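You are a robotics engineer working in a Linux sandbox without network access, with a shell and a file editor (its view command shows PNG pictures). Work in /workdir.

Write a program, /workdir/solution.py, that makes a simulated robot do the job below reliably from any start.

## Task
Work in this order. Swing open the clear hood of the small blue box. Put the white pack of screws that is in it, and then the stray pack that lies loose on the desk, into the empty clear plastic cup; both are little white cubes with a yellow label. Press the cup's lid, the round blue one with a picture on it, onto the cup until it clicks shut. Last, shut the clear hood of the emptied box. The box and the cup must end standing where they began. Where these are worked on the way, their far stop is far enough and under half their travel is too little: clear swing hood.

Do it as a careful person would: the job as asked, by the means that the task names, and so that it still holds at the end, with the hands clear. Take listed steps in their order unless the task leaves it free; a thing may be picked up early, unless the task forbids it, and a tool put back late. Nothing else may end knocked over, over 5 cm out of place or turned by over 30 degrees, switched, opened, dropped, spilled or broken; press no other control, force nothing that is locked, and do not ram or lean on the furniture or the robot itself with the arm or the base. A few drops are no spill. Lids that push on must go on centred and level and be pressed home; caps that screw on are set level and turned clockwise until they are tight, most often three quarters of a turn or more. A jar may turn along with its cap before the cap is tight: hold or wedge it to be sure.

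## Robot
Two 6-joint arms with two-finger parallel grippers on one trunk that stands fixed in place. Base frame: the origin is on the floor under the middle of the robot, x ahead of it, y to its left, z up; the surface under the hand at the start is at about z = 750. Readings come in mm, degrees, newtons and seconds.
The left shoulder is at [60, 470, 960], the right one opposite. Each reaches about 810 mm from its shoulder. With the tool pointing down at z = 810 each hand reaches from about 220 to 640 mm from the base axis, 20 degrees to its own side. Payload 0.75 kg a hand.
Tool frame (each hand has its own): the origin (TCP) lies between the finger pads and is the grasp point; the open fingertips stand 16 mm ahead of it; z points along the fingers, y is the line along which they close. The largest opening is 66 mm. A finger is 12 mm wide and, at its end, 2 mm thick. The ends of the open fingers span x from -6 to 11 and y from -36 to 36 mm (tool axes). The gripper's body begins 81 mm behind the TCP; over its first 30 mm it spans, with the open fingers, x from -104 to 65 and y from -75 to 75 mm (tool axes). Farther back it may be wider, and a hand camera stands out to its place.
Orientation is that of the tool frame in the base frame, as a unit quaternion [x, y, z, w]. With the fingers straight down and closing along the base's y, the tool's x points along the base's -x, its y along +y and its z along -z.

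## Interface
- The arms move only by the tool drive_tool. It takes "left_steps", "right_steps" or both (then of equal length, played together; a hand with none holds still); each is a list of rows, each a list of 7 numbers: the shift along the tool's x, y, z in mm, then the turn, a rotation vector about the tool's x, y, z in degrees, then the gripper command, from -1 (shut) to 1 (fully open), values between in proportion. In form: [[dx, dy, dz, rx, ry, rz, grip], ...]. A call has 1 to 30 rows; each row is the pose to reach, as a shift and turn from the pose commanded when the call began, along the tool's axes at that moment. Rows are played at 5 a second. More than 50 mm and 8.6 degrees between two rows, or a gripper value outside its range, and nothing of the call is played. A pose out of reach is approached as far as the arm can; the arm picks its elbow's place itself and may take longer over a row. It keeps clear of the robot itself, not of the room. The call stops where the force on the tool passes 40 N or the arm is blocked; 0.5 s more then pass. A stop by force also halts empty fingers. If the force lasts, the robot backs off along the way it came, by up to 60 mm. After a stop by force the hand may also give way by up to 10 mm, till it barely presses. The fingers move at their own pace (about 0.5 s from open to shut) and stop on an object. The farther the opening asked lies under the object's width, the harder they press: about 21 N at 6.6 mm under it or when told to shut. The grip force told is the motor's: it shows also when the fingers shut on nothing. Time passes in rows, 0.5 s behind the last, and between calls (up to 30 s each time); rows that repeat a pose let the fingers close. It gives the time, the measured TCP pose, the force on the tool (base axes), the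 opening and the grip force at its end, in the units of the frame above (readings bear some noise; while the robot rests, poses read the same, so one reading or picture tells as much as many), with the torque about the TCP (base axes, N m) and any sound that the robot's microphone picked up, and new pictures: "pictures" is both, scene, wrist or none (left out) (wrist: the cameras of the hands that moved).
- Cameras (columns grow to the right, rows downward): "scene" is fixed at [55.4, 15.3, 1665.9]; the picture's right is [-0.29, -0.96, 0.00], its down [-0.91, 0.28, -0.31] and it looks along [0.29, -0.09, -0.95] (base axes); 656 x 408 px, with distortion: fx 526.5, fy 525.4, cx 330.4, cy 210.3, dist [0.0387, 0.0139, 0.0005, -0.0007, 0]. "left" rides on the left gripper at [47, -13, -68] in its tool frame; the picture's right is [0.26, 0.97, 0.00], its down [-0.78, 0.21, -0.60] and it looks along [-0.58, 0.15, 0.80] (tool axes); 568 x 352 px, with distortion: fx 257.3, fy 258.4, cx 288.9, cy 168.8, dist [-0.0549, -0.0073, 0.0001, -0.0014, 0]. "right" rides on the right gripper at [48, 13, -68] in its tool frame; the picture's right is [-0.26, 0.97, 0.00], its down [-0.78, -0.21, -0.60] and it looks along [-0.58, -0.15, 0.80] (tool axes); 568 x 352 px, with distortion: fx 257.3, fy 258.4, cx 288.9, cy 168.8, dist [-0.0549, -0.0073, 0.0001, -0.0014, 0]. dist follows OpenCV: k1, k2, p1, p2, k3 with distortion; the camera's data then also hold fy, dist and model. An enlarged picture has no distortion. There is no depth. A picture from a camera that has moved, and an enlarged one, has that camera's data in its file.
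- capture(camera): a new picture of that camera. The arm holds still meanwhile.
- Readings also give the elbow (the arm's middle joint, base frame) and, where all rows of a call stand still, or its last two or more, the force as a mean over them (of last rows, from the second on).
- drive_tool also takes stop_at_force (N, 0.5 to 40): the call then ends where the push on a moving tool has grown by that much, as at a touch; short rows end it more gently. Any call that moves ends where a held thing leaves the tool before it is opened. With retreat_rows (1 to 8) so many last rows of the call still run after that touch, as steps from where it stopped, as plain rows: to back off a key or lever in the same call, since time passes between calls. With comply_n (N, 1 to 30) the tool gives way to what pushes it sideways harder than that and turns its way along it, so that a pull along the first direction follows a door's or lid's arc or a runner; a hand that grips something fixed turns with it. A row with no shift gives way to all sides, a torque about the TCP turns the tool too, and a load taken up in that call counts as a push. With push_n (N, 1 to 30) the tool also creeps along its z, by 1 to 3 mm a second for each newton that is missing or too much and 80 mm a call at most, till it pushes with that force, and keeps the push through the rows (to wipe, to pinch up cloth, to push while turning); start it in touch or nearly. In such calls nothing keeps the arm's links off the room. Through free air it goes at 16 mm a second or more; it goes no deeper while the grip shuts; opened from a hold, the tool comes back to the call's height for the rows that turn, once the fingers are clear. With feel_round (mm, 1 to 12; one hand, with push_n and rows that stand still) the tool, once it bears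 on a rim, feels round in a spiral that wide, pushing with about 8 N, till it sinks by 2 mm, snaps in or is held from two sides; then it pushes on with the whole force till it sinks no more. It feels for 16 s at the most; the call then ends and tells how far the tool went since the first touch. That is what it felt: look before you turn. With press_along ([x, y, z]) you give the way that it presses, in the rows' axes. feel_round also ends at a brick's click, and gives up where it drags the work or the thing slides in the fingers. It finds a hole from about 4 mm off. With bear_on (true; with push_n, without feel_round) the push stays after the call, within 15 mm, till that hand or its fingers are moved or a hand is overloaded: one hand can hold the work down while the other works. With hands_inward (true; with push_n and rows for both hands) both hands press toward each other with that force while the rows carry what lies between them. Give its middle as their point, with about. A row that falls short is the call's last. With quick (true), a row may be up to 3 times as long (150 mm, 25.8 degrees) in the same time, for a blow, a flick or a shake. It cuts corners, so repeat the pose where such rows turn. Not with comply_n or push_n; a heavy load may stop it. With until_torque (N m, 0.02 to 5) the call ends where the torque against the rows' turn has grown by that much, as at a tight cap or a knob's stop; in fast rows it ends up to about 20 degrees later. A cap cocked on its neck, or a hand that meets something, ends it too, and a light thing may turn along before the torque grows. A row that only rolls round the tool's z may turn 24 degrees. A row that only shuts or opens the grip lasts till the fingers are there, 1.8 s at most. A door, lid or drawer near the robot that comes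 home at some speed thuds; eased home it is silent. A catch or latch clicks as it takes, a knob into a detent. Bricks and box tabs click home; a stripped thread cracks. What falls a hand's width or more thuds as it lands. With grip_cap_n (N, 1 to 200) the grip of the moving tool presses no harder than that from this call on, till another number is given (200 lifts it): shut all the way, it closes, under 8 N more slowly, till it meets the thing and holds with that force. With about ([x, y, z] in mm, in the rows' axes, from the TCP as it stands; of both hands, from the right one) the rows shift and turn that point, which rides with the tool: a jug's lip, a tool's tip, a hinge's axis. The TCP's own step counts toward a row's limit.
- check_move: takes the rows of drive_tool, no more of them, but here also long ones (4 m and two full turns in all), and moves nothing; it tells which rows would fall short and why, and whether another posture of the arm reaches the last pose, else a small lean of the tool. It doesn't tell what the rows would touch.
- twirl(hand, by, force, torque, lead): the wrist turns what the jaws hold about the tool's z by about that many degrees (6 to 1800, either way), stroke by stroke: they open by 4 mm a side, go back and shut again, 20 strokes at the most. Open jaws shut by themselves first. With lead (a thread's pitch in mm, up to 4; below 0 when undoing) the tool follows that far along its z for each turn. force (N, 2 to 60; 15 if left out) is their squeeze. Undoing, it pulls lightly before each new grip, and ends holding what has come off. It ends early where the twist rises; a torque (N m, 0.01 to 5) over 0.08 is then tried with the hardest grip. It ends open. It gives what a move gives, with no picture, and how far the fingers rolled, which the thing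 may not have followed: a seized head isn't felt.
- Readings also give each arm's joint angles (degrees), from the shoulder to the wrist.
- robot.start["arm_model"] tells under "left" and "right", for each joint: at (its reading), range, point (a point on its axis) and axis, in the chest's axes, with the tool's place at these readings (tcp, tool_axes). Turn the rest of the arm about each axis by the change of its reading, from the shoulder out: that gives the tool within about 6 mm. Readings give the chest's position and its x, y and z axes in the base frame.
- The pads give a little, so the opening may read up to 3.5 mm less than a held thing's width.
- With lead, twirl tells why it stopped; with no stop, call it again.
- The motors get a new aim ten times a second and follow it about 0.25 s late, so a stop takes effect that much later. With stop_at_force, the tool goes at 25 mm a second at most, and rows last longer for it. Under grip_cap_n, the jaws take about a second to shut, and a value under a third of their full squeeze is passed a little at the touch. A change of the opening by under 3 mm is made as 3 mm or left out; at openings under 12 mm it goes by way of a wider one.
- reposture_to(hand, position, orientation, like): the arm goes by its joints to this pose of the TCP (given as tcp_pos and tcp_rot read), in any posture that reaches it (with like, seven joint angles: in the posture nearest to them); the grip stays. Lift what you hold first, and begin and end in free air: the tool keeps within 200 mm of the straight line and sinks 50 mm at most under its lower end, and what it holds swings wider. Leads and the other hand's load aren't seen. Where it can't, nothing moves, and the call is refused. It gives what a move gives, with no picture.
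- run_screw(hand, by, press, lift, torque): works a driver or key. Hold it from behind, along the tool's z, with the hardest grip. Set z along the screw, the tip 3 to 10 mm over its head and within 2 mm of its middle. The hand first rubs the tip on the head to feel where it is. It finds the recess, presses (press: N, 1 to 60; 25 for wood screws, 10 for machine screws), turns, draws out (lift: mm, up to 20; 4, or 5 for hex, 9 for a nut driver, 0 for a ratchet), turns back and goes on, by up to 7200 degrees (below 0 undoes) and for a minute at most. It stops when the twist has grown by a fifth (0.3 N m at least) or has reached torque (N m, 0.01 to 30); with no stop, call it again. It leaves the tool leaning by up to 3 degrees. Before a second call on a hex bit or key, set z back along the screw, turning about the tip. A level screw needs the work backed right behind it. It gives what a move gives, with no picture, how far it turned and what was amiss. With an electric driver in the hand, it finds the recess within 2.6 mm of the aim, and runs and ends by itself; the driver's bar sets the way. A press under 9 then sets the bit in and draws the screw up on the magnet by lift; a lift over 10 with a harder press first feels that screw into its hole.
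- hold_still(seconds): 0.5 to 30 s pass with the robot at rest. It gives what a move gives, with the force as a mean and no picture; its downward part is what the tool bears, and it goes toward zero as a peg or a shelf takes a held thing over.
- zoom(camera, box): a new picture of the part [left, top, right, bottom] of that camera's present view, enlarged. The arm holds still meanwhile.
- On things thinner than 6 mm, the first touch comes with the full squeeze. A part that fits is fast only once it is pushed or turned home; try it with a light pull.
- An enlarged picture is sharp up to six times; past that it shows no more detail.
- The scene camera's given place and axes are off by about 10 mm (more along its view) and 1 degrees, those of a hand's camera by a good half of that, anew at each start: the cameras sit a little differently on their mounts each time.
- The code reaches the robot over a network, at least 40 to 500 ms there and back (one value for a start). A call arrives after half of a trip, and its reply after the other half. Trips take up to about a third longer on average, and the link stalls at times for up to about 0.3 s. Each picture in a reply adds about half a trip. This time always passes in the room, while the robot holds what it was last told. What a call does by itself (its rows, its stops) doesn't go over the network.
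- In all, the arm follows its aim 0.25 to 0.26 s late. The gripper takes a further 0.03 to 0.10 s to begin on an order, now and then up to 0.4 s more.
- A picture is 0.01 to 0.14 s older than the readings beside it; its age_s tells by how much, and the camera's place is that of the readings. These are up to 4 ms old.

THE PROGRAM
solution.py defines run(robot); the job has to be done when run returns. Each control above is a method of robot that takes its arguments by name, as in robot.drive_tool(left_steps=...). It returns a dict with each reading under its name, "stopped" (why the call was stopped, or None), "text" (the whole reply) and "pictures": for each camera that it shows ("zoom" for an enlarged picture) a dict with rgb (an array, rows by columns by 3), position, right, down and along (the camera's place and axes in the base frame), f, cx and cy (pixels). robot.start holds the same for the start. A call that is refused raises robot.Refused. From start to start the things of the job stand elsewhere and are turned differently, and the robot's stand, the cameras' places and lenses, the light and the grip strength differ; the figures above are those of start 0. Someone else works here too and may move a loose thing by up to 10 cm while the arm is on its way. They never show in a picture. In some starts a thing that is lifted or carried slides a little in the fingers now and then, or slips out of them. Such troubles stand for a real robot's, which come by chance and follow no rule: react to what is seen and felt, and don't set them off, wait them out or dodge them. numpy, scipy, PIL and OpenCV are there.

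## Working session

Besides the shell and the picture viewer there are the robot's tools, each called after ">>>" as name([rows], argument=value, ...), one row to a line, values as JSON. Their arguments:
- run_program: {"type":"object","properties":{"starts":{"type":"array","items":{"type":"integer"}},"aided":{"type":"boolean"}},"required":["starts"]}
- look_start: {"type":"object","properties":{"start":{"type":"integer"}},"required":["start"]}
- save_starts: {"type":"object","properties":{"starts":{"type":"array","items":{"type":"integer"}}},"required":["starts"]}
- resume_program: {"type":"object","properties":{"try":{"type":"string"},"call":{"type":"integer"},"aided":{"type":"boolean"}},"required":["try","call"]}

Start 0 reads:
time: 0.0
left_tcp_pos: [368.0, 199.4, 1026.0]
left_tcp_rot: [0.0, 1.0, 0.004, -0.003]
left_contact_force: [0.4, -0.8, 1.2]
left_moment: [0.03, 0.02, -0.01]
left_width: 66.0
left_gripper_force: 0.0
left_joint angles: [41.3, 10.4, 0.0, 83.1, 0.0, 87.2, 41.2]
left_elbow: [145.0, 395.9, 1244.1]
right_tcp_pos: [341.5, -92.0, 1025.2]
right_tcp_rot: [0.0, 1.0, -0.006, -0.004]
right_contact_force: [-0.5, -0.5, -0.5]
right_moment: [0.05, 0.0, -0.02]
right_width: 66.0
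right_gripper_force: 0.1
right_joint angles: [53.4, 23.5, 0.0, 63.8, -0.1, 93.4, 53.3]
right_elbow: [164.1, -330.0, 1211.1]
chest position: [-0.0, -0.2, 960.0]
chest axes: [[1.0, -0.0002, 0.0], [0.0002, 1.0, 0.0], [0.0, 0.0, 1.0]]
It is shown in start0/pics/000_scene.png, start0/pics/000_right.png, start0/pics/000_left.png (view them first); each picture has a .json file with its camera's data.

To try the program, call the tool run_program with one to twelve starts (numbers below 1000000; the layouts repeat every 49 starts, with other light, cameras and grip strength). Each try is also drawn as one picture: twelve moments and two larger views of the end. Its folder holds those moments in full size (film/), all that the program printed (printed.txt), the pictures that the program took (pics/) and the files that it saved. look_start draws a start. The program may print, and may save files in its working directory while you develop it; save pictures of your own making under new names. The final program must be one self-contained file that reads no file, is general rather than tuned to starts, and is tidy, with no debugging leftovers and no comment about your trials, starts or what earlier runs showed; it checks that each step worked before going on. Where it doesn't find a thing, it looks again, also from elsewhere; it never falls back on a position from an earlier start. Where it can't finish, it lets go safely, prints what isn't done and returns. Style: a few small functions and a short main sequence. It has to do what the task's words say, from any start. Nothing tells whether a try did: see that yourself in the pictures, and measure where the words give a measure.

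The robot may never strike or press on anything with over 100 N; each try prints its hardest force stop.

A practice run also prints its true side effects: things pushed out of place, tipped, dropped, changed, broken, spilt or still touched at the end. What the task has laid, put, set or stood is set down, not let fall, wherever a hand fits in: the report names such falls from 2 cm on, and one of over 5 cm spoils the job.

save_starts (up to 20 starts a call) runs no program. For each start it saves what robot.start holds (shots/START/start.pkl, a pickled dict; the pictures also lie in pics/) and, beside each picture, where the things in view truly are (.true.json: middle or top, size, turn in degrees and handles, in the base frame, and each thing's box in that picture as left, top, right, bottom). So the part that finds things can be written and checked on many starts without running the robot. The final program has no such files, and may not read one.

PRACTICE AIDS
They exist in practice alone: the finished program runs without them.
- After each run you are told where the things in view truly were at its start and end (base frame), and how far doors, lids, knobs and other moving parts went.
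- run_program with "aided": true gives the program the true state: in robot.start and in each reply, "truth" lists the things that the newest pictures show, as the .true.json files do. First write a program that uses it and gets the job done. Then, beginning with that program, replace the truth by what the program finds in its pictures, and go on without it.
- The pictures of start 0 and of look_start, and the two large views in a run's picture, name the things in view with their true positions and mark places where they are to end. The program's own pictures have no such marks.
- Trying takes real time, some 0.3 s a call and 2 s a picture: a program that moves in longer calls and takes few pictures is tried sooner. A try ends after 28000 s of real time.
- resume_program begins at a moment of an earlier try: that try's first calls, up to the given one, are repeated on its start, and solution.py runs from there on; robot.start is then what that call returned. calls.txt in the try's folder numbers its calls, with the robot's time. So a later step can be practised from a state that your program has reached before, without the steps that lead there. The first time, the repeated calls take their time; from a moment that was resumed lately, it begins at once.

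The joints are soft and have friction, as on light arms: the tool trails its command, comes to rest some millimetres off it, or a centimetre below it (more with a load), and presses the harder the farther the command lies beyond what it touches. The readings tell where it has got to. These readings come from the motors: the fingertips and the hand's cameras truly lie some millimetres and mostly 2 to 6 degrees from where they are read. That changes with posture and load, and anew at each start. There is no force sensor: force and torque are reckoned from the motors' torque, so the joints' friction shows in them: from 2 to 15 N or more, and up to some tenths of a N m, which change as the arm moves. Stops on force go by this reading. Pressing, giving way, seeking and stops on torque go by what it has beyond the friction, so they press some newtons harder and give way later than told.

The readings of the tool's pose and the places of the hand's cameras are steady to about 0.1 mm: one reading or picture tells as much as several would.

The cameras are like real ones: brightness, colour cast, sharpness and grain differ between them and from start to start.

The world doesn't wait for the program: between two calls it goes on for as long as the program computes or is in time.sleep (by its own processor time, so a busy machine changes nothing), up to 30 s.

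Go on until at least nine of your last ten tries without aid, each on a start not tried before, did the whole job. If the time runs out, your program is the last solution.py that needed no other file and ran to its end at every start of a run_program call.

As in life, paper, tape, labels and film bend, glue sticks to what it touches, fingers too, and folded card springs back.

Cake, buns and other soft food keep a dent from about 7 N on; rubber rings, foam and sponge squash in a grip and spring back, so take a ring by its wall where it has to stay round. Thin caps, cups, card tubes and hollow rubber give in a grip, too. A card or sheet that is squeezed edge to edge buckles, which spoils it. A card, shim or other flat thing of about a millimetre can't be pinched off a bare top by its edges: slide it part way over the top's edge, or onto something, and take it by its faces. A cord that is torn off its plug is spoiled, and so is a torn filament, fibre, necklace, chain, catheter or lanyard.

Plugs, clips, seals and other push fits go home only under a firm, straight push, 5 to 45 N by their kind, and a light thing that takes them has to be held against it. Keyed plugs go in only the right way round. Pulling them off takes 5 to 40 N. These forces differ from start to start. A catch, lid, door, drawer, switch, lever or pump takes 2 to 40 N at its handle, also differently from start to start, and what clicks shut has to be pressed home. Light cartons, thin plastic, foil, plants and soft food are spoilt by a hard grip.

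```bash
cd /workdir; ls -laR . | head -50; cat start0/pics/*.json; nproc; python3 -c "import cv2, scipy, numpy; print(cv2.__version__, scipy.__version__, numpy.__version__)"
```

```text
.:
total 16
drwxr-xr-x  4 agent agent 4096 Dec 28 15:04 .
drwxr-xr-x 22 root  root  4096 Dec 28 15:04 ..
drwxr-xr-x  2 agent agent 4096 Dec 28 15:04 pics
drwxr-xr-x  3 agent agent 4096 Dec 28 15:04 start0

./pics:
total 8
drwxr-xr-x 2 agent agent 4096 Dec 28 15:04 .
drwxr-xr-x 4 agent agent 4096 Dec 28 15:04 ..

./start0:
total 12
drwxr-xr-x 3 agent agent 4096 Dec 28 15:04 .
drwxr-xr-x 4 agent agent 4096 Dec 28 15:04 ..
drwxr-xr-x 2 agent agent 4096 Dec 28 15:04 pics

./start0/pics:
total 1004
drwxr-xr-x 2 agent agent   4096 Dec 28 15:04 .
drwxr-xr-x 3 agent agent   4096 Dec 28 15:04 ..
-rw-r--r-- 1 agent agent    275 Jan  1  1970 000_left.json
-rw-r--r-- 1 agent agent 274712 Jan  1  1970 000_left.png
-rw-r--r-- 1 agent agent    278 Jan  1  1970 000_right.json
-rw-r--r-- 1 agent agent 322255 Jan  1  1970 000_right.png
-rw-r--r-- 1 agent agent    273 Jan  1  1970 000_scene.json
-rw-r--r-- 1 agent agent 402929 Jan  1  1970 000_scene.png
{"position": [320.6, 186.5, 1094.5], "right": [-0.2544, 0.9671, 0.0089], "down": [0.7806, 0.1999, 0.5922], "along": [0.571, 0.1576, -0.8057], "f": 257.3, "cx": 288.9, "cy": 168.8, "fy": 258.4, "dist": [-0.0549, -0.0073, 0.0001, -0.0014, 0], "model": "radial", "age_s": 0.096}{"position": [292.9, -77.3, 1094.2], "right": [0.2567, 0.9664, -0.0139], "down": [0.7794, -0.1985, 0.5943], "along": [0.5716, -0.1634, -0.8042], "f": 257.3, "cx": 288.9, "cy": 168.8, "fy": 258.4, "dist": [-0.0549, -0.0073, 0.0001, -0.0014, 0], "model": "radial", "age_s": 0.089}{"position": [55.4, 15.3, 1665.9], "right": [-0.2922, -0.9564, 0.0], "down": [-0.9098, 0.2779, -0.3084], "along":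 [0.2949, -0.0901, -0.9513], "f": 526.5, "cx": 330.4, "cy": 210.3, "fy": 525.4, "dist": [0.0387, 0.0139, 0.0005, -0.0007, 0], "model": "radial", "age_s": 0.103}2
4.12.0 1.16.1 2.3.5
```

View /workdir/start0/pics/000_scene.png

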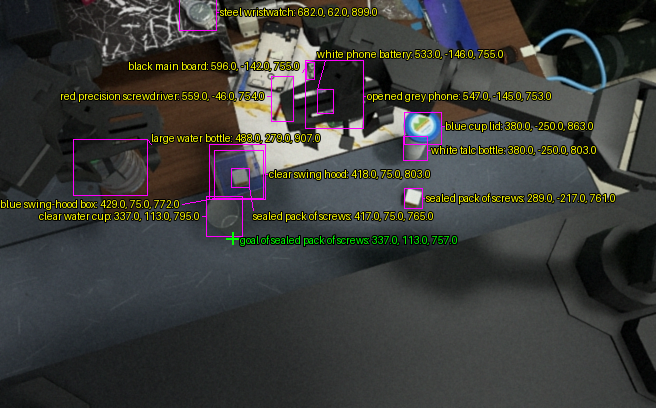

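View /workdir/start0/pics/000_right.png

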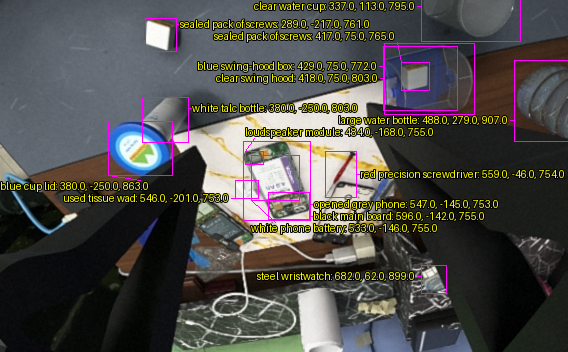

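View /workdir/start0/pics/000_left.png

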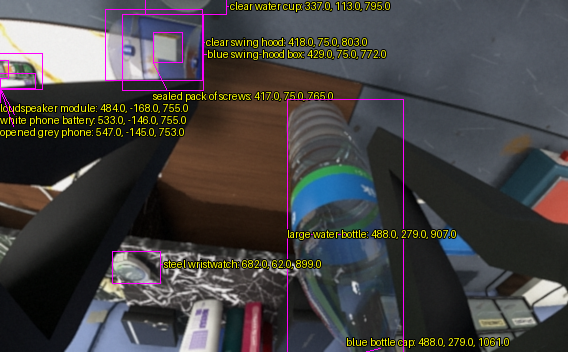

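>>> save_starts(starts=[0,1,2,3,4,5,6,7,8,9,10,11,12,13,14,15,16,17,18,19])

```text
shots/0: start.pkl, pics/000_scene.true.json, pics/000_right.true.json, pics/000_left.true.json
shots/1: start.pkl, pics/000_scene.true.json, pics/000_right.true.json, pics/000_left.true.json
shots/2: start.pkl, pics/000_scene.true.json, pics/000_right.true.json, pics/000_left.true.json
shots/3: start.pkl, pics/000_scene.true.json, pics/000_right.true.json, pics/000_left.true.json
shots/4: start.pkl, pics/000_scene.true.json, pics/000_right.true.json, pics/000_left.true.json
start 5: the simulator could not run this start; take another
shots/6: start.pkl, pics/000_scene.true.json, pics/000_right.true.json, pics/000_left.true.json
shots/7: start.pkl, pics/000_scene.true.json, pics/000_right.true.json, pics/000_left.true.json
shots/8: start.pkl, pics/000_scene.true.json, pics/000_right.true.json, pics/000_left.true.json
shots/9: start.pkl, pics/000_scene.true.json, pics/000_right.true.json, pics/000_left.true.json
shots/10: start.pkl, pics/000_scene.true.json, pics/000_right.true.json, pics/000_left.true.json
shots/11: start.pkl, pics/000_scene.true.json, pics/000_right.true.json, pics/000_left.true.json
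shots/12: start.pkl, pics/000_scene.true.json, pics/000_right.true.json, pics/000_left.true.json
shots/13: start.pkl, pics/000_scene.true.json, pics/000_right.true.json, pics/000_left.true.json
shots/14: start.pkl, pics/000_scene.true.json, pics/000_right.true.json, pics/000_left.true.json
shots/15: start.pkl, pics/000_scene.true.json, pics/000_right.true.json, pics/000_left.true.json
shots/16: start.pkl, pics/000_scene.true.json, pics/000_right.true.json, pics/000_left.true.json
shots/17: start.pkl, pics/000_scene.true.json, pics/000_right.true.json, pics/000_left.true.json
shots/18: start.pkl, pics/000_scene.true.json, pics/000_right.true.json, pics/000_left.true.json
shots/19: start.pkl, pics/000_scene.true.json, pics/000_right.true.json, pics/000_left.true.json
```

```bash
cd /workdir; ls shots shots/0 shots/0/pics; cat shots/0/pics/*scene*.true.json
```

```text
shots:
0
1
10
11
12
13
14
15
16
17
18
19
2
3
4
6
7
8
9

shots/0:
pics
start.pkl

shots/0/pics:
000_left.json
000_left.png
000_left.true.json
000_right.json
000_right.png
000_right.true.json
000_scene.json
000_scene.png
000_scene.true.json
{"time_s": 0.0, "things": [{"name": "clear swing hood", "centre": [418.0, 75.0, 803.0], "handles": [[387.0, 75.0, 768.0]], "moves": "turns", "axis": [0.0, 1.0, 0.0], "pivot": [422.0, 75.0, 788.0], "now": -0.0, "shut_open": [0.0, 72.0], "box": [209, 144, 265, 199]}, {"name": "sealed pack of screws", "centre": [417.0, 75.0, 765.0], "size": [26.0, 26.0, 22.0], "yaw": -90.0, "tilt": 0, "foot_top_z": [754.0, 776.0], "box": [231, 168, 249, 187]}, {"name": "clear water cup", "centre": [337.0, 113.0, 795.0], "size": [55.0, 54.0, 90.0], "yaw": -92.0, "tilt": 0, "foot_top_z": [750.0, 840.0], "box": [206, 196, 242, 236]}, {"name": "sealed pack of screws", "centre": [289.0, -217.0, 761.0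], "size": [26.0, 26.0, 22.0], "yaw": -124.0, "tilt": 0, "foot_top_z": [750.0, 772.0], "box": [404, 188, 422, 208]}, {"name": "blue bottle cap", "centre": [488.0, 279.0, 1061.0], "size": [34.0, 34.0, 14.0], "yaw": -50.0, "tilt": 0, "foot_top_z": [1054.0, 1068.0]}, {"name": "large water bottle", "centre": [488.0, 279.0, 907.0], "size": [86.0, 83.0, 315.0], "yaw": -50.0, "tilt": 0, "foot_top_z": [750.0, 1065.0], "box": [73, 139, 147, 195]}, {"name": "blue cup lid", "centre": [380.0, -250.0, 863.0], "size": [63.0, 62.0, 7.0], "yaw": -90.0, "tilt": 0, "foot_top_z": [859.0, 866.0], "box": [404, 112, 441, 144]}, {"name": "white talc bottle", "centre": [380.0, -250.0, 803.0], "size": [36.0, 36.0, 106.0], "yaw": -90.0, "tilt": 0, "foot_top_z": [750.0, 856.0], "box": [403, 136, 427, 160]}, {"name": "blue swing-hood box", "centre": [429.0, 75.0, 772.0], "size": [73.0, 78.0, 44.0], "yaw": -90.0, "tilt": 0, "foot_top_z": [750.0, 794.0], "box": [214, 150, 263, 198]}, {"name": "loudspeaker module", "centre": [484.0, -168.0, 755.0], "size": [25.0, 16.0, 3.0], "yaw": -87.0, "tilt": 0, "foot_top_z": [753.0, 756.0]}, {"name": "white phone battery", "centre": [533.0, -146.0, 755.0], "size": [62.0, 75.0, 4.0], "yaw": -87.0, "tilt": 0, "foot_top_z": [753.0, 757.0], "box": [317, 89, 333, 113]}, {"name": "red precision screwdriver", "centre": [559.0, -46.0, 754.0], "size": [11.0, 11.0, 102.0], "yaw": -131.0, "tilt": 88, "foot_top_z": [745.0, 762.0], "box": [271, 76, 293, 121]}, {"name": "opened grey phone", "centre": [547.0, -145.0, 753.0], "size": [72.0, 151.0, 6.0], "yaw": -87.0, "tilt": 0, "foot_top_z": [750.0, 756.0], "box": [305, 60, 363, 128]}, {"name": "steel wristwatch", "centre": [682.0, 62.0, 899.0], "size": [39.0, 75.0, 18.0], "yaw": -62.0, "tilt": 0, "foot_top_z": [890.0, 908.0], "box":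 [179, -1, 216, 30]}, {"name": "used tissue wad", "centre": [546.0, -201.0, 753.0], "corners": [[563.0, -212.0, 751.0], [562.0, -186.0, 752.0], [528.0, -186.0, 751.0], [527.0, -216.0, 751.0]], "top_z": 759.0}, {"name": "black main board", "centre": [596.0, -142.0, 755.0], "size": [65.0, 44.0, 4.0], "yaw": -87.0, "tilt": 0, "foot_top_z": [753.0, 758.0], "box": [306, 62, 314, 79]}]}
```

>>> save_starts(starts=[20,21,22,23,24,25,26,27,28,29,30,31,32,33,34,35,36,37,38,39])

```text
shots/20: start.pkl, pics/000_scene.true.json, pics/000_right.true.json, pics/000_left.true.json
shots/21: start.pkl, pics/000_scene.true.json, pics/000_right.true.json, pics/000_left.true.json
shots/22: start.pkl, pics/000_scene.true.json, pics/000_right.true.json, pics/000_left.true.json
shots/23: start.pkl, pics/000_scene.true.json, pics/000_right.true.json, pics/000_left.true.json
shots/24: start.pkl, pics/000_scene.true.json, pics/000_right.true.json, pics/000_left.true.json
shots/25: start.pkl, pics/000_scene.true.json, pics/000_right.true.json, pics/000_left.true.json
shots/26: start.pkl, pics/000_scene.true.json, pics/000_right.true.json, pics/000_left.true.json
shots/27: start.pkl, pics/000_scene.true.json, pics/000_right.true.json, pics/000_left.true.json
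shots/28: start.pkl, pics/000_scene.true.json, pics/000_right.true.json, pics/000_left.true.json
shots/29: start.pkl, pics/000_scene.true.json, pics/000_right.true.json, pics/000_left.true.json
shots/30: start.pkl, pics/000_scene.true.json, pics/000_right.true.json, pics/000_left.true.json
shots/31: start.pkl, pics/000_scene.true.json, pics/000_right.true.json, pics/000_left.true.json
shots/32: start.pkl, pics/000_scene.true.json, pics/000_right.true.json, pics/000_left.true.json
shots/33: start.pkl, pics/000_scene.true.json, pics/000_right.true.json, pics/000_left.true.json
shots/34: start.pkl, pics/000_scene.true.json, pics/000_right.true.json, pics/000_left.true.json
shots/35: start.pkl, pics/000_scene.true.json, pics/000_right.true.json, pics/000_left.true.json
shots/36: start.pkl, pics/000_scene.true.json, pics/000_right.true.json, pics/000_left.true.json
shots/37: start.pkl, pics/000_scene.true.json, pics/000_right.true.json, pics/000_left.true.json
shots/38: start.pkl, pics/000_scene.true.json, pics/000_right.true.json, pics/000_left.true.json
shots/39: start.pkl, pics/000_scene.true.json, pics/000_right.true.json, pics/000_left.true.json
```

```bash
cd /workdir; cat > tab.py <<'E'
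import json,glob,os,pickle
import numpy as np
for s in sorted(int(x) for x in os.listdir('shots')):
    T={}
    for c in ('scene','left','right'):
        for t in json.load(open(f'shots/{s}/pics/000_{c}.true.json'))['things']:
            T[(t['name'],tuple(t['centre']))]=t
    st=pickle.load(open(f'shots/{s}/start.pkl','rb'))
    print('==',s, 'L',st['left_tcp_pos'],'R',st['right_tcp_pos'],'cam',st['pictures']['scene']['position'])
    for k,t in sorted(T.items()):
        n=t['name']
        if n=='clear swing hood': print('  hood',t['centre'],t['handles'],t['axis'],t['pivot'],t['now'],t['shut_open'])
        elif any(w in n for w in('pack','cup','box','talc','water')): print('  ',n,t['centre'],t.get('size'),t.get('yaw'),t.get('foot_top_z'))
E
python3 tab.py | head -150
```

```text
== 0 L [368.0, 199.4, 1026.0] R [341.5, -92.0, 1025.2] cam [  55.4   15.3 1665.9]
   blue cup lid [380.0, -250.0, 863.0] [63.0, 62.0, 7.0] -90.0 [859.0, 866.0]
   blue swing-hood box [429.0, 75.0, 772.0] [73.0, 78.0, 44.0] -90.0 [750.0, 794.0]
  hood [418.0, 75.0, 803.0] [[387.0, 75.0, 768.0]] [0.0, 1.0, 0.0] [422.0, 75.0, 788.0] -0.0 [0.0, 72.0]
   clear water cup [337.0, 113.0, 795.0] [55.0, 54.0, 90.0] -92.0 [750.0, 840.0]
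   large water bottle [488.0, 279.0, 907.0] [86.0, 83.0, 315.0] -50.0 [750.0, 1065.0]
   sealed pack of screws [289.0, -217.0, 761.0] [26.0, 26.0, 22.0] -124.0 [750.0, 772.0]
   sealed pack of screws [417.0, 75.0, 765.0] [26.0, 26.0, 22.0] -90.0 [754.0, 776.0]
   white talc bottle [380.0, -250.0, 803.0] [36.0, 36.0, 106.0] -90.0 [750.0, 856.0]
== 1 L [342.7, 89.0, 1025.7] R [345.0, -236.6, 1093.2] cam [  50.7 -193.4 1631.9]
   blue cup lid [430.0, -300.0, 863.0] [63.0, 62.0, 7.0] -90.0 [859.0, 866.0]
   blue swing-hood box [479.0, 25.0, 772.0] [73.0, 78.0, 44.0] -90.0 [750.0, 794.0]
  hood [468.0, 25.0, 803.0] [[437.0, 25.0, 768.0]] [0.0, 1.0, 0.0] [472.0, 25.0, 788.0] -0.0 [0.0, 72.0]
   clear water cup [378.0, -58.0, 795.0] [55.0, 54.0, 90.0] 158.0 [750.0, 840.0]
   large water bottle [538.0, 229.0, 907.0] [86.0, 83.0, 315.0] -50.0 [750.0, 1065.0]
   sealed pack of screws [237.0, -280.0, 761.0] [26.0, 26.0, 22.0] -103.0 [750.0, 772.0]
   sealed pack of screws [467.0, 25.0, 765.0] [26.0, 26.0, 22.0] -90.0 [754.0, 776.0]
   white talc bottle [430.0, -300.0, 803.0] [36.0, 36.0, 106.0] -90.0 [750.0, 856.0]
== 2 L [279.5, 77.4, 1052.1] R [299.1, -190.3, 1097.9] cam [ 484.9 -236.8 1670.4]
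   blue cup lid [430.0, -250.0, 863.0] [63.0, 62.0, 7.0] -90.0 [859.0, 866.0]
   blue swing-hood box [479.0, 75.0, 772.0] [73.0, 78.0, 44.0] -90.0 [750.0, 794.0]
  hood [468.0, 75.0, 803.0] [[437.0, 75.0, 768.0]] [0.0, 1.0, 0.0] [472.0, 75.0, 788.0] -0.0 [0.0, 72.0]
   clear water cup [437.0, -6.0, 795.0] [55.0, 54.0, 90.0] 178.0 [750.0, 840.0]
   large water bottle [538.0, 279.0, 907.0] [86.0, 83.0, 315.0] -50.0 [750.0, 1065.0]
   sealed pack of screws [379.0, -285.0, 761.0] [26.0, 26.0, 22.0] -128.0 [750.0, 772.0]
   sealed pack of screws [467.0, 75.0, 765.0] [26.0, 26.0, 22.0] -90.0 [754.0, 776.0]
   white talc bottle [430.0, -250.0, 803.0] [36.0, 36.0, 106.0] -90.0 [750.0, 856.0]
== 3 L [350.5, 228.9, 1054.4] R [344.1, -84.0, 1025.0] cam [ 130.4   96.9 1726.1]
   blue cup lid [530.0, -150.0, 863.0] [63.0, 62.0, 7.0] -90.0 [859.0, 866.0]
   blue swing-hood box [579.0, 175.0, 772.0] [73.0, 78.0, 44.0] -90.0 [750.0, 794.0]
  hood [568.0, 175.0, 803.0] [[537.0, 175.0, 768.0]] [0.0, 1.0, 0.0] [572.0, 175.0, 788.0] -0.0 [0.0, 72.0]
   clear water cup [306.0, 51.0, 795.0] [55.0, 54.0, 90.0] -2.0 [750.0, 840.0]
   large water bottle [638.0, 379.0, 907.0] [86.0, 83.0, 315.0] -50.0 [750.0, 1065.0]
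   sealed pack of screws [405.0, -132.0, 761.0] [26.0, 26.0, 22.0] 112.0 [750.0, 772.0]
   sealed pack of screws [567.0, 175.0, 765.0] [26.0, 26.0, 22.0] -90.0 [754.0, 776.0]
   white talc bottle [530.0, -150.0, 803.0] [36.0, 36.0, 106.0] -90.0 [750.0, 856.0]
== 4 L [343.9, 86.6, 1025.6] R [288.9, -204.9, 1127.1] cam [ 395.3 -135.6 1678.7]
   blue cup lid [430.0, -250.0, 863.0] [63.0, 62.0, 7.0] -90.0 [859.0, 866.0]
   blue swing-hood box [479.0, 75.0, 772.0] [73.0, 78.0, 44.0] -90.0 [750.0, 794.0]
  hood [468.0, 75.0, 803.0] [[437.0, 75.0, 768.0]] [0.0, 1.0, 0.0] [472.0, 75.0, 788.0] -0.0 [0.0, 72.0]
   clear water cup [394.0, -167.0, 795.0] [55.0, 54.0, 90.0] -61.0 [750.0, 840.0]
   large water bottle [538.0, 279.0, 907.0] [86.0, 83.0, 315.0] -50.0 [750.0, 1065.0]
   sealed pack of screws [286.0, -129.0, 761.0] [26.0, 26.0, 22.0] -5.0 [750.0, 772.0]
   sealed pack of screws [467.0, 75.0, 765.0] [26.0, 26.0, 22.0] -90.0 [754.0, 776.0]
   white talc bottle [430.0, -250.0, 803.0] [36.0, 36.0, 106.0] -90.0 [750.0, 856.0]
== 6 L [342.1, 91.5, 1025.2] R [303.5, -182.4, 1095.6] cam [ 359.8  101.8 2051.1]
   blue cup lid [430.0, -200.0, 863.0] [63.0, 62.0, 7.0] -90.0 [859.0, 866.0]
   blue swing-hood box [479.0, 125.0, 772.0] [73.0, 78.0, 44.0] -90.0 [750.0, 794.0]
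  hood [468.0, 125.0, 803.0] [[437.0, 125.0, 768.0]] [0.0, 1.0, 0.0] [472.0, 125.0, 788.0] -0.0 [0.0, 72.0]
   clear water cup [396.0, -81.0, 795.0] [55.0, 54.0, 90.0] -2.0 [750.0, 840.0]
   large water bottle [538.0, 329.0, 907.0] [86.0, 83.0, 315.0] -50.0 [750.0, 1065.0]
   sealed pack of screws [346.0, -263.0, 761.0] [26.0, 26.0, 22.0] 82.0 [750.0, 772.0]
   sealed pack of screws [467.0, 125.0, 765.0] [26.0, 26.0, 22.0] -90.0 [754.0, 776.0]
   white talc bottle [430.0, -200.0, 803.0] [36.0, 36.0, 106.0] -90.0 [750.0, 856.0]
== 7 L [284.9, 55.2, 1060.3] R [384.3, -332.6, 1053.1] cam [ 138.7 -103.7 1672. ]
   blue cup lid [430.0, -300.0, 863.0] [63.0, 62.0, 7.0] -90.0 [859.0, 866.0]
   blue swing-hood box [479.0, 25.0, 772.0] [73.0, 78.0, 44.0] -90.0 [750.0, 794.0]
  hood [468.0, 25.0, 803.0] [[437.0, 25.0, 768.0]] [0.0, 1.0, 0.0] [472.0, 25.0, 788.0] -0.0 [0.0, 72.0]
   clear water cup [379.0, -175.0, 795.0] [55.0, 54.0, 90.0] 100.0 [750.0, 840.0]
   large water bottle [538.0, 229.0, 907.0] [86.0, 83.0, 315.0] -50.0 [750.0, 1065.0]
   sealed pack of screws [304.0, -185.0, 761.0] [26.0, 26.0, 22.0] 147.0 [750.0, 772.0]
   sealed pack of screws [467.0, 25.0, 765.0] [26.0, 26.0, 22.0] -90.0 [754.0, 776.0]
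   white talc bottle [430.0, -300.0, 803.0] [36.0, 36.0, 106.0] -90.0 [750.0, 856.0]
== 8 L [339.9, 98.8, 1025.4] R [312.2, -167.1, 1109.5] cam [ 402.7  -83.4 1692.6]
   blue cup lid [480.0, -200.0, 863.0] [63.0, 62.0, 7.0] -90.0 [859.0, 866.0]
   blue swing-hood box [529.0, 125.0, 772.0] [73.0, 78.0, 44.0] -90.0 [750.0, 794.0]
  hood [518.0, 125.0, 803.0] [[487.0, 125.0, 768.0]] [0.0, 1.0, 0.0] [522.0, 125.0, 788.0] -0.0 [0.0, 72.0]
   clear water cup [430.0, -89.0, 795.0] [55.0, 54.0, 90.0] 37.0 [750.0, 840.0]
   large water bottle [588.0, 329.0, 907.0] [86.0, 83.0, 315.0] -50.0 [750.0, 1065.0]
   sealed pack of screws [324.0, -119.0, 761.0] [26.0, 26.0, 22.0] -154.0 [750.0, 772.0]
   sealed pack of screws [517.0, 125.0, 765.0] [26.0, 26.0, 22.0] -90.0 [754.0, 776.0]
   white talc bottle [480.0, -200.0, 803.0] [36.0, 36.0, 106.0] -90.0 [750.0, 856.0]
== 9 L [351.0, 49.0, 1024.6] R [374.7, -251.7, 1026.7] cam [ 396.4 -133.3 1716.6]
   blue cup lid [480.0, -250.0, 863.0] [63.0, 62.0, 7.0] -90.0 [859.0, 866.0]
   blue swing-hood box [529.0, 75.0, 772.0] [73.0, 78.0, 44.0] -90.0 [750.0, 794.0]
  hood [518.0, 75.0, 803.0] [[487.0, 75.0, 768.0]] [0.0, 1.0, 0.0] [522.0, 75.0, 788.0] -0.0 [0.0, 72.0]
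   clear water cup [408.0, -180.0, 795.0] [55.0, 54.0, 90.0] -30.0 [750.0, 840.0]
   large water bottle [588.0, 279.0, 907.0] [86.0, 83.0, 315.0] -50.0 [750.0, 1065.0]
   sealed pack of screws [308.0, -332.0, 761.0] [26.0, 26.0, 22.0] -63.0 [750.0, 772.0]
   sealed pack of screws [517.0, 75.0, 765.0] [26.0, 26.0, 22.0] -90.0 [754.0, 776.0]
   white talc bottle [480.0, -250.0, 803.0] [36.0, 36.0, 106.0] -90.0 [750.0, 856.0]
== 10 L [350.6, 53.5, 1025.5] R [360.2, -213.3, 1058.9] cam [  20.8 -238.9 1657.1]
   blue cup lid [430.0, -300.0, 863.0] [63.0, 62.0, 7.0] -90.0 [859.0, 866.0]
   blue swing-hood box [479.0, 25.0, 772.0] [73.0, 78.0, 44.0] -90.0 [750.0, 794.0]
  hood [468.0, 25.0, 803.0] [[437.0, 25.0, 768.0]] [0.0, 1.0, 0.0] [472.0, 25.0, 788.0] -0.0 [0.0, 72.0]
   clear water cup [307.0, -84.0, 795.0] [55.0, 54.0, 90.0] 75.0 [750.0, 840.0]
   large water bottle [538.0, 229.0, 907.0] [86.0, 83.0, 315.0] -50.0 [750.0, 1065.0]
   sealed pack of screws [284.0, -200.0, 761.0] [26.0, 26.0, 22.0] -172.0 [750.0, 772.0]
   sealed pack of screws [467.0, 25.0, 765.0] [26.0, 26.0, 22.0] -90.0 [754.0, 776.0]
   white talc bottle [430.0, -300.0, 803.0] [36.0, 36.0, 106.0] -90.0 [750.0, 856.0]
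== 11 L [330.3, 128.1, 1025.4] R [326.8, -136.5, 1026.4] cam [ 392.2 -214.6 1702.6]
   blue cup lid [430.0, -250.0, 863.0] [63.0, 62.0, 7.0] -90.0 [859.0, 866.0]
   blue swing-hood box [479.0, 75.0, 772.0] [73.0, 78.0, 44.0] -90.0 [750.0, 794.0]
  hood [468.0, 75.0, 803.0] [[437.0, 75.0, 768.0]] [0.0, 1.0, 0.0] [472.0, 75.0, 788.0] -0.0 [0.0, 72.0]
   clear water cup [303.0, 45.0, 795.0] [55.0, 54.0, 90.0] 68.0 [750.0, 840.0]
   large water bottle [538.0, 279.0, 907.0] [86.0, 83.0, 315.0] -50.0 [750.0, 1065.0]
   sealed pack of screws [318.0, -281.0, 761.0] [26.0, 26.0, 22.0] -119.0 [750.0, 772.0]
   sealed pack of screws [467.0, 75.0, 765.0] [26.0, 26.0, 22.0] -90.0 [754.0, 776.0]
   white talc bottle [430.0, -250.0, 803.0] [36.0, 36.0, 106.0] -90.0 [750.0, 856.0]
== 12 L [351.2, 44.9, 1023.8] R [368.3, -365.4, 1112.0] cam [-125.5 -299.8 1993.4]
   blue cup lid [430.0, -300.0, 863.0] [63.0, 62.0, 7.0] -90.0 [859.0, 866.0]
   blue swing-hood box [479.0, 25.0, 772.0] [73.0, 78.0, 44.0] -90.0 [750.0, 794.0]
  hood [468.0, 25.0, 803.0] [[437.0, 25.0, 768.0]] [0.0, 1.0, 0.0] [472.0, 25.0, 788.0] -0.0 [0.0, 72.0]
   clear water cup [290.0, -185.0, 795.0] [55.0, 54.0, 90.0] -46.0 [750.0, 840.0]
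   large water bottle [538.0, 229.0, 907.0] [86.0, 83.0, 315.0] -50.0 [750.0, 1065.0]
   sealed pack of screws [288.0, -375.0, 761.0] [26.0, 26.0, 22.0] -125.0 [750.0, 772.0]
   sealed pack of screws [467.0, 25.0, 765.0] [26.0, 26.0, 22.0] -90.0 [754.0, 776.0]
   white talc bottle [430.0, -300.0, 803.0] [36.0, 36.0, 106.0] -90.0 [750.0, 856.0]
== 13 L [278.3, 82.5, 1091.7] R [304.3, -180.8, 1086.6] cam [ 717.5 -304.2 1953. ]
   blue cup lid [480.0, -250.0, 863.0] [63.0, 62.0, 7.0] -90.0 [859.0, 866.0]
   blue swing-hood box [529.0, 75.0, 772.0] [73.0, 78.0, 44.0] -90.0 [750.0, 794.0]
  hood [518.0, 75.0, 803.0] [[487.0, 75.0, 768.0]] [0.0, 1.0, 0.0] [522.0, 75.0, 788.0] -0.0 [0.0, 72.0]
   clear water cup [424.0, -112.0, 795.0] [55.0, 54.0, 90.0] 102.0 [750.0, 840.0]
   large water bottle [588.0, 279.0, 907.0] [86.0, 83.0, 315.0] -50.0 [750.0, 1065.0]
   sealed pack of screws [320.0, -227.0, 761.0] [26.0, 26.0, 22.0] -13.0 [750.0, 772.0]
   sealed pack of screws [517.0, 75.0, 765.0] [26.0, 26.0, 22.0] -90.0 [754.0, 776.0]
   white talc bottle [480.0, -250.0, 803.0] [36.0, 36.0, 106.0] -90.0 [750.0, 856.0]
== 14 L [338.8, 103.2, 1025.0] R [308.7, -172.9, 1082.5] cam [ 418.2 -142.4 1675.3]
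   blue cup lid [480.0, -300.0, 863.0] [63.0, 62.0, 7.0] -90.0 [859.0, 866.0]
   blue swing-hood box [529.0, 25.0, 772.0] [73.0, 78.0, 44.0] -90.0 [750.0, 794.0]
  hood [518.0, 25.0, 803.0] [[487.0, 25.0, 768.0]] [0.0, 1.0, 0.0] [522.0, 25.0, 788.0] -0.0 [0.0, 72.0]
   clear water cup [446.0, -169.0, 795.0] [55.0, 54.0, 90.0] -120.0 [750.0, 840.0]
   large water bottle [588.0, 229.0, 907.0] [86.0, 83.0, 315.0] -50.0 [750.0, 1065.0]
   sealed pack of screws [307.0, -135.0, 761.0] [26.0, 26.0, 22.0] -130.0 [750.0, 772.0]
   sealed pack of screws [517.0, 25.0, 765.0] [26.0, 26.0, 22.0] -90.0 [754.0, 776.0]
   white talc bottle [480.0, -300.0, 803.0] [36.0, 36.0, 106.0] -90.0 [750.0, 856.0]
== 15 L [335.9, 110.8, 1025.0] R [374.0, -187.9, 1026.6] cam [  25.8  -95.9 1650.2]
   blue cup lid [430.0, -250.0, 863.0] [63.0, 62.0, 7.0] -90.0 [859.0, 866.0]
   blue swing-hood box [479.0, 75.0, 772.0] [73.0, 78.0, 44.0] -90.0 [750.0, 794.0]
  hood [468.0, 75.0, 803.0] [[437.0, 75.0, 768.0]] [0.0, 1.0, 0.0] [472.0, 75.0, 788.0] -0.0 [0.0, 72.0]
   clear water cup [349.0, 0.0, 795.0] [55.0, 54.0, 90.0] -133.0 [750.0, 840.0]
   large water bottle [538.0, 279.0, 907.0] [86.0, 83.0, 315.0] -50.0 [750.0, 1065.0]
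   sealed pack of screws [314.0, -88.0, 761.0] [26.0, 26.0, 22.0] 2.0 [750.0, 772.0]
   sealed pack of screws [467.0, 75.0, 765.0] [26.0, 26.0, 22.0] -90.0 [754.0, 776.0]
   white talc bottle [430.0, -250.0, 803.0] [36.0, 36.0, 106.0] -90.0 [750.0, 856.0]
== 16 L [272.2, 98.5, 1081.7] R [266.9, -113.8, 1074.4] cam [ 341.5   -5.5 1682.8]
   blue cup lid [430.0, -250.0, 863.0] [63.0, 62.0, 7.0] -90.0 [859.0, 866.0]
   blue swing-hood box [479.0, 75.0, 772.0] [73.0, 78.0, 44.0] -90.0 [750.0, 794.0]
  hood [468.0, 75.0, 803.0] [[437.0, 75.0, 768.0]] [0.0, 1.0, 0.0] [472.0, 75.0, 788.0] -0.0 [0.0, 72.0]
   clear water cup [403.0, -97.0, 795.0] [55.0, 54.0, 90.0] 44.0 [750.0, 840.0]
   large water bottle [538.0, 279.0, 907.0] [86.0, 83.0, 315.0] -50.0 [750.0, 1065.0]
   sealed pack of screws [323.0, -70.0, 761.0] [26.0, 26.0, 22.0] 29.0 [750.0, 772.0]
   sealed pack of screws [467.0, 75.0, 765.0] [26.0, 26.0, 22.0] -90.0 [754.0, 776.0]
   white talc bottle [430.0, -250.0, 803.0] [36.0, 36.0, 106.0] -90.0 [750.0, 856.0]
== 17 L [346.6, 234.7, 1057.7] R [340.7, -95.1, 1025.1] cam [  86.   -24.2 2039. ]
   blue cup lid [530.0, -150.0, 863.0] [63.0, 62.0, 7.0] -90.0 [859.0, 866.0]
   blue swing-hood box [579.0, 175.0, 772.0] [73.0, 78.0, 44.0] -90.0 [750.0, 794.0]
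  hood [568.0, 175.0, 803.0] [[537.0, 175.0, 768.0]] [0.0, 1.0, 0.0] [572.0, 175.0, 788.0] -0.0 [0.0, 72.0]
   clear water cup [383.0, 14.0, 795.0] [55.0, 54.0, 90.0] 16.0 [750.0, 840.0]
   large water bottle [638.0, 379.0, 907.0] [86.0, 83.0, 315.0] -50.0 [750.0, 1065.0]Traceback (most recent call last):
  File "/workdir/tab.py", line 13, in <module>
    elif any(w in n for w in('pack','cup','box','talc','water')): print('  ',n,t['centre'],t.get('size'),t.get('yaw'),t.get('foot_top_z'))
                                                                  ~~~~~^^^^^^^^^^^^^^^^^^^^^^^^^^^^^^^^^^^^^^^^^^^^^^^^^^^^^^^^^^^^^^^^^^^
BrokenPipeError: [Errno 32] Broken pipe
```

>>> save_starts(starts=[40,41,42,43,44,45,46,47,48,54])

```text
shots/40: start.pkl, pics/000_scene.true.json, pics/000_right.true.json, pics/000_left.true.json
shots/41: start.pkl, pics/000_scene.true.json, pics/000_right.true.json, pics/000_left.true.json
shots/42: start.pkl, pics/000_scene.true.json, pics/000_right.true.json, pics/000_left.true.json
shots/43: start.pkl, pics/000_scene.true.json, pics/000_right.true.json, pics/000_left.true.json
shots/44: start.pkl, pics/000_scene.true.json, pics/000_right.true.json, pics/000_left.true.json
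shots/45: start.pkl, pics/000_scene.true.json, pics/000_right.true.json, pics/000_left.true.json
shots/46: start.pkl, pics/000_scene.true.json, pics/000_right.true.json, pics/000_left.true.json
shots/47: start.pkl, pics/000_scene.true.json, pics/000_right.true.json, pics/000_left.true.json
shots/48: start.pkl, pics/000_scene.true.json, pics/000_right.true.json, pics/000_left.true.json
start 54: the simulator could not run this start; take another
```

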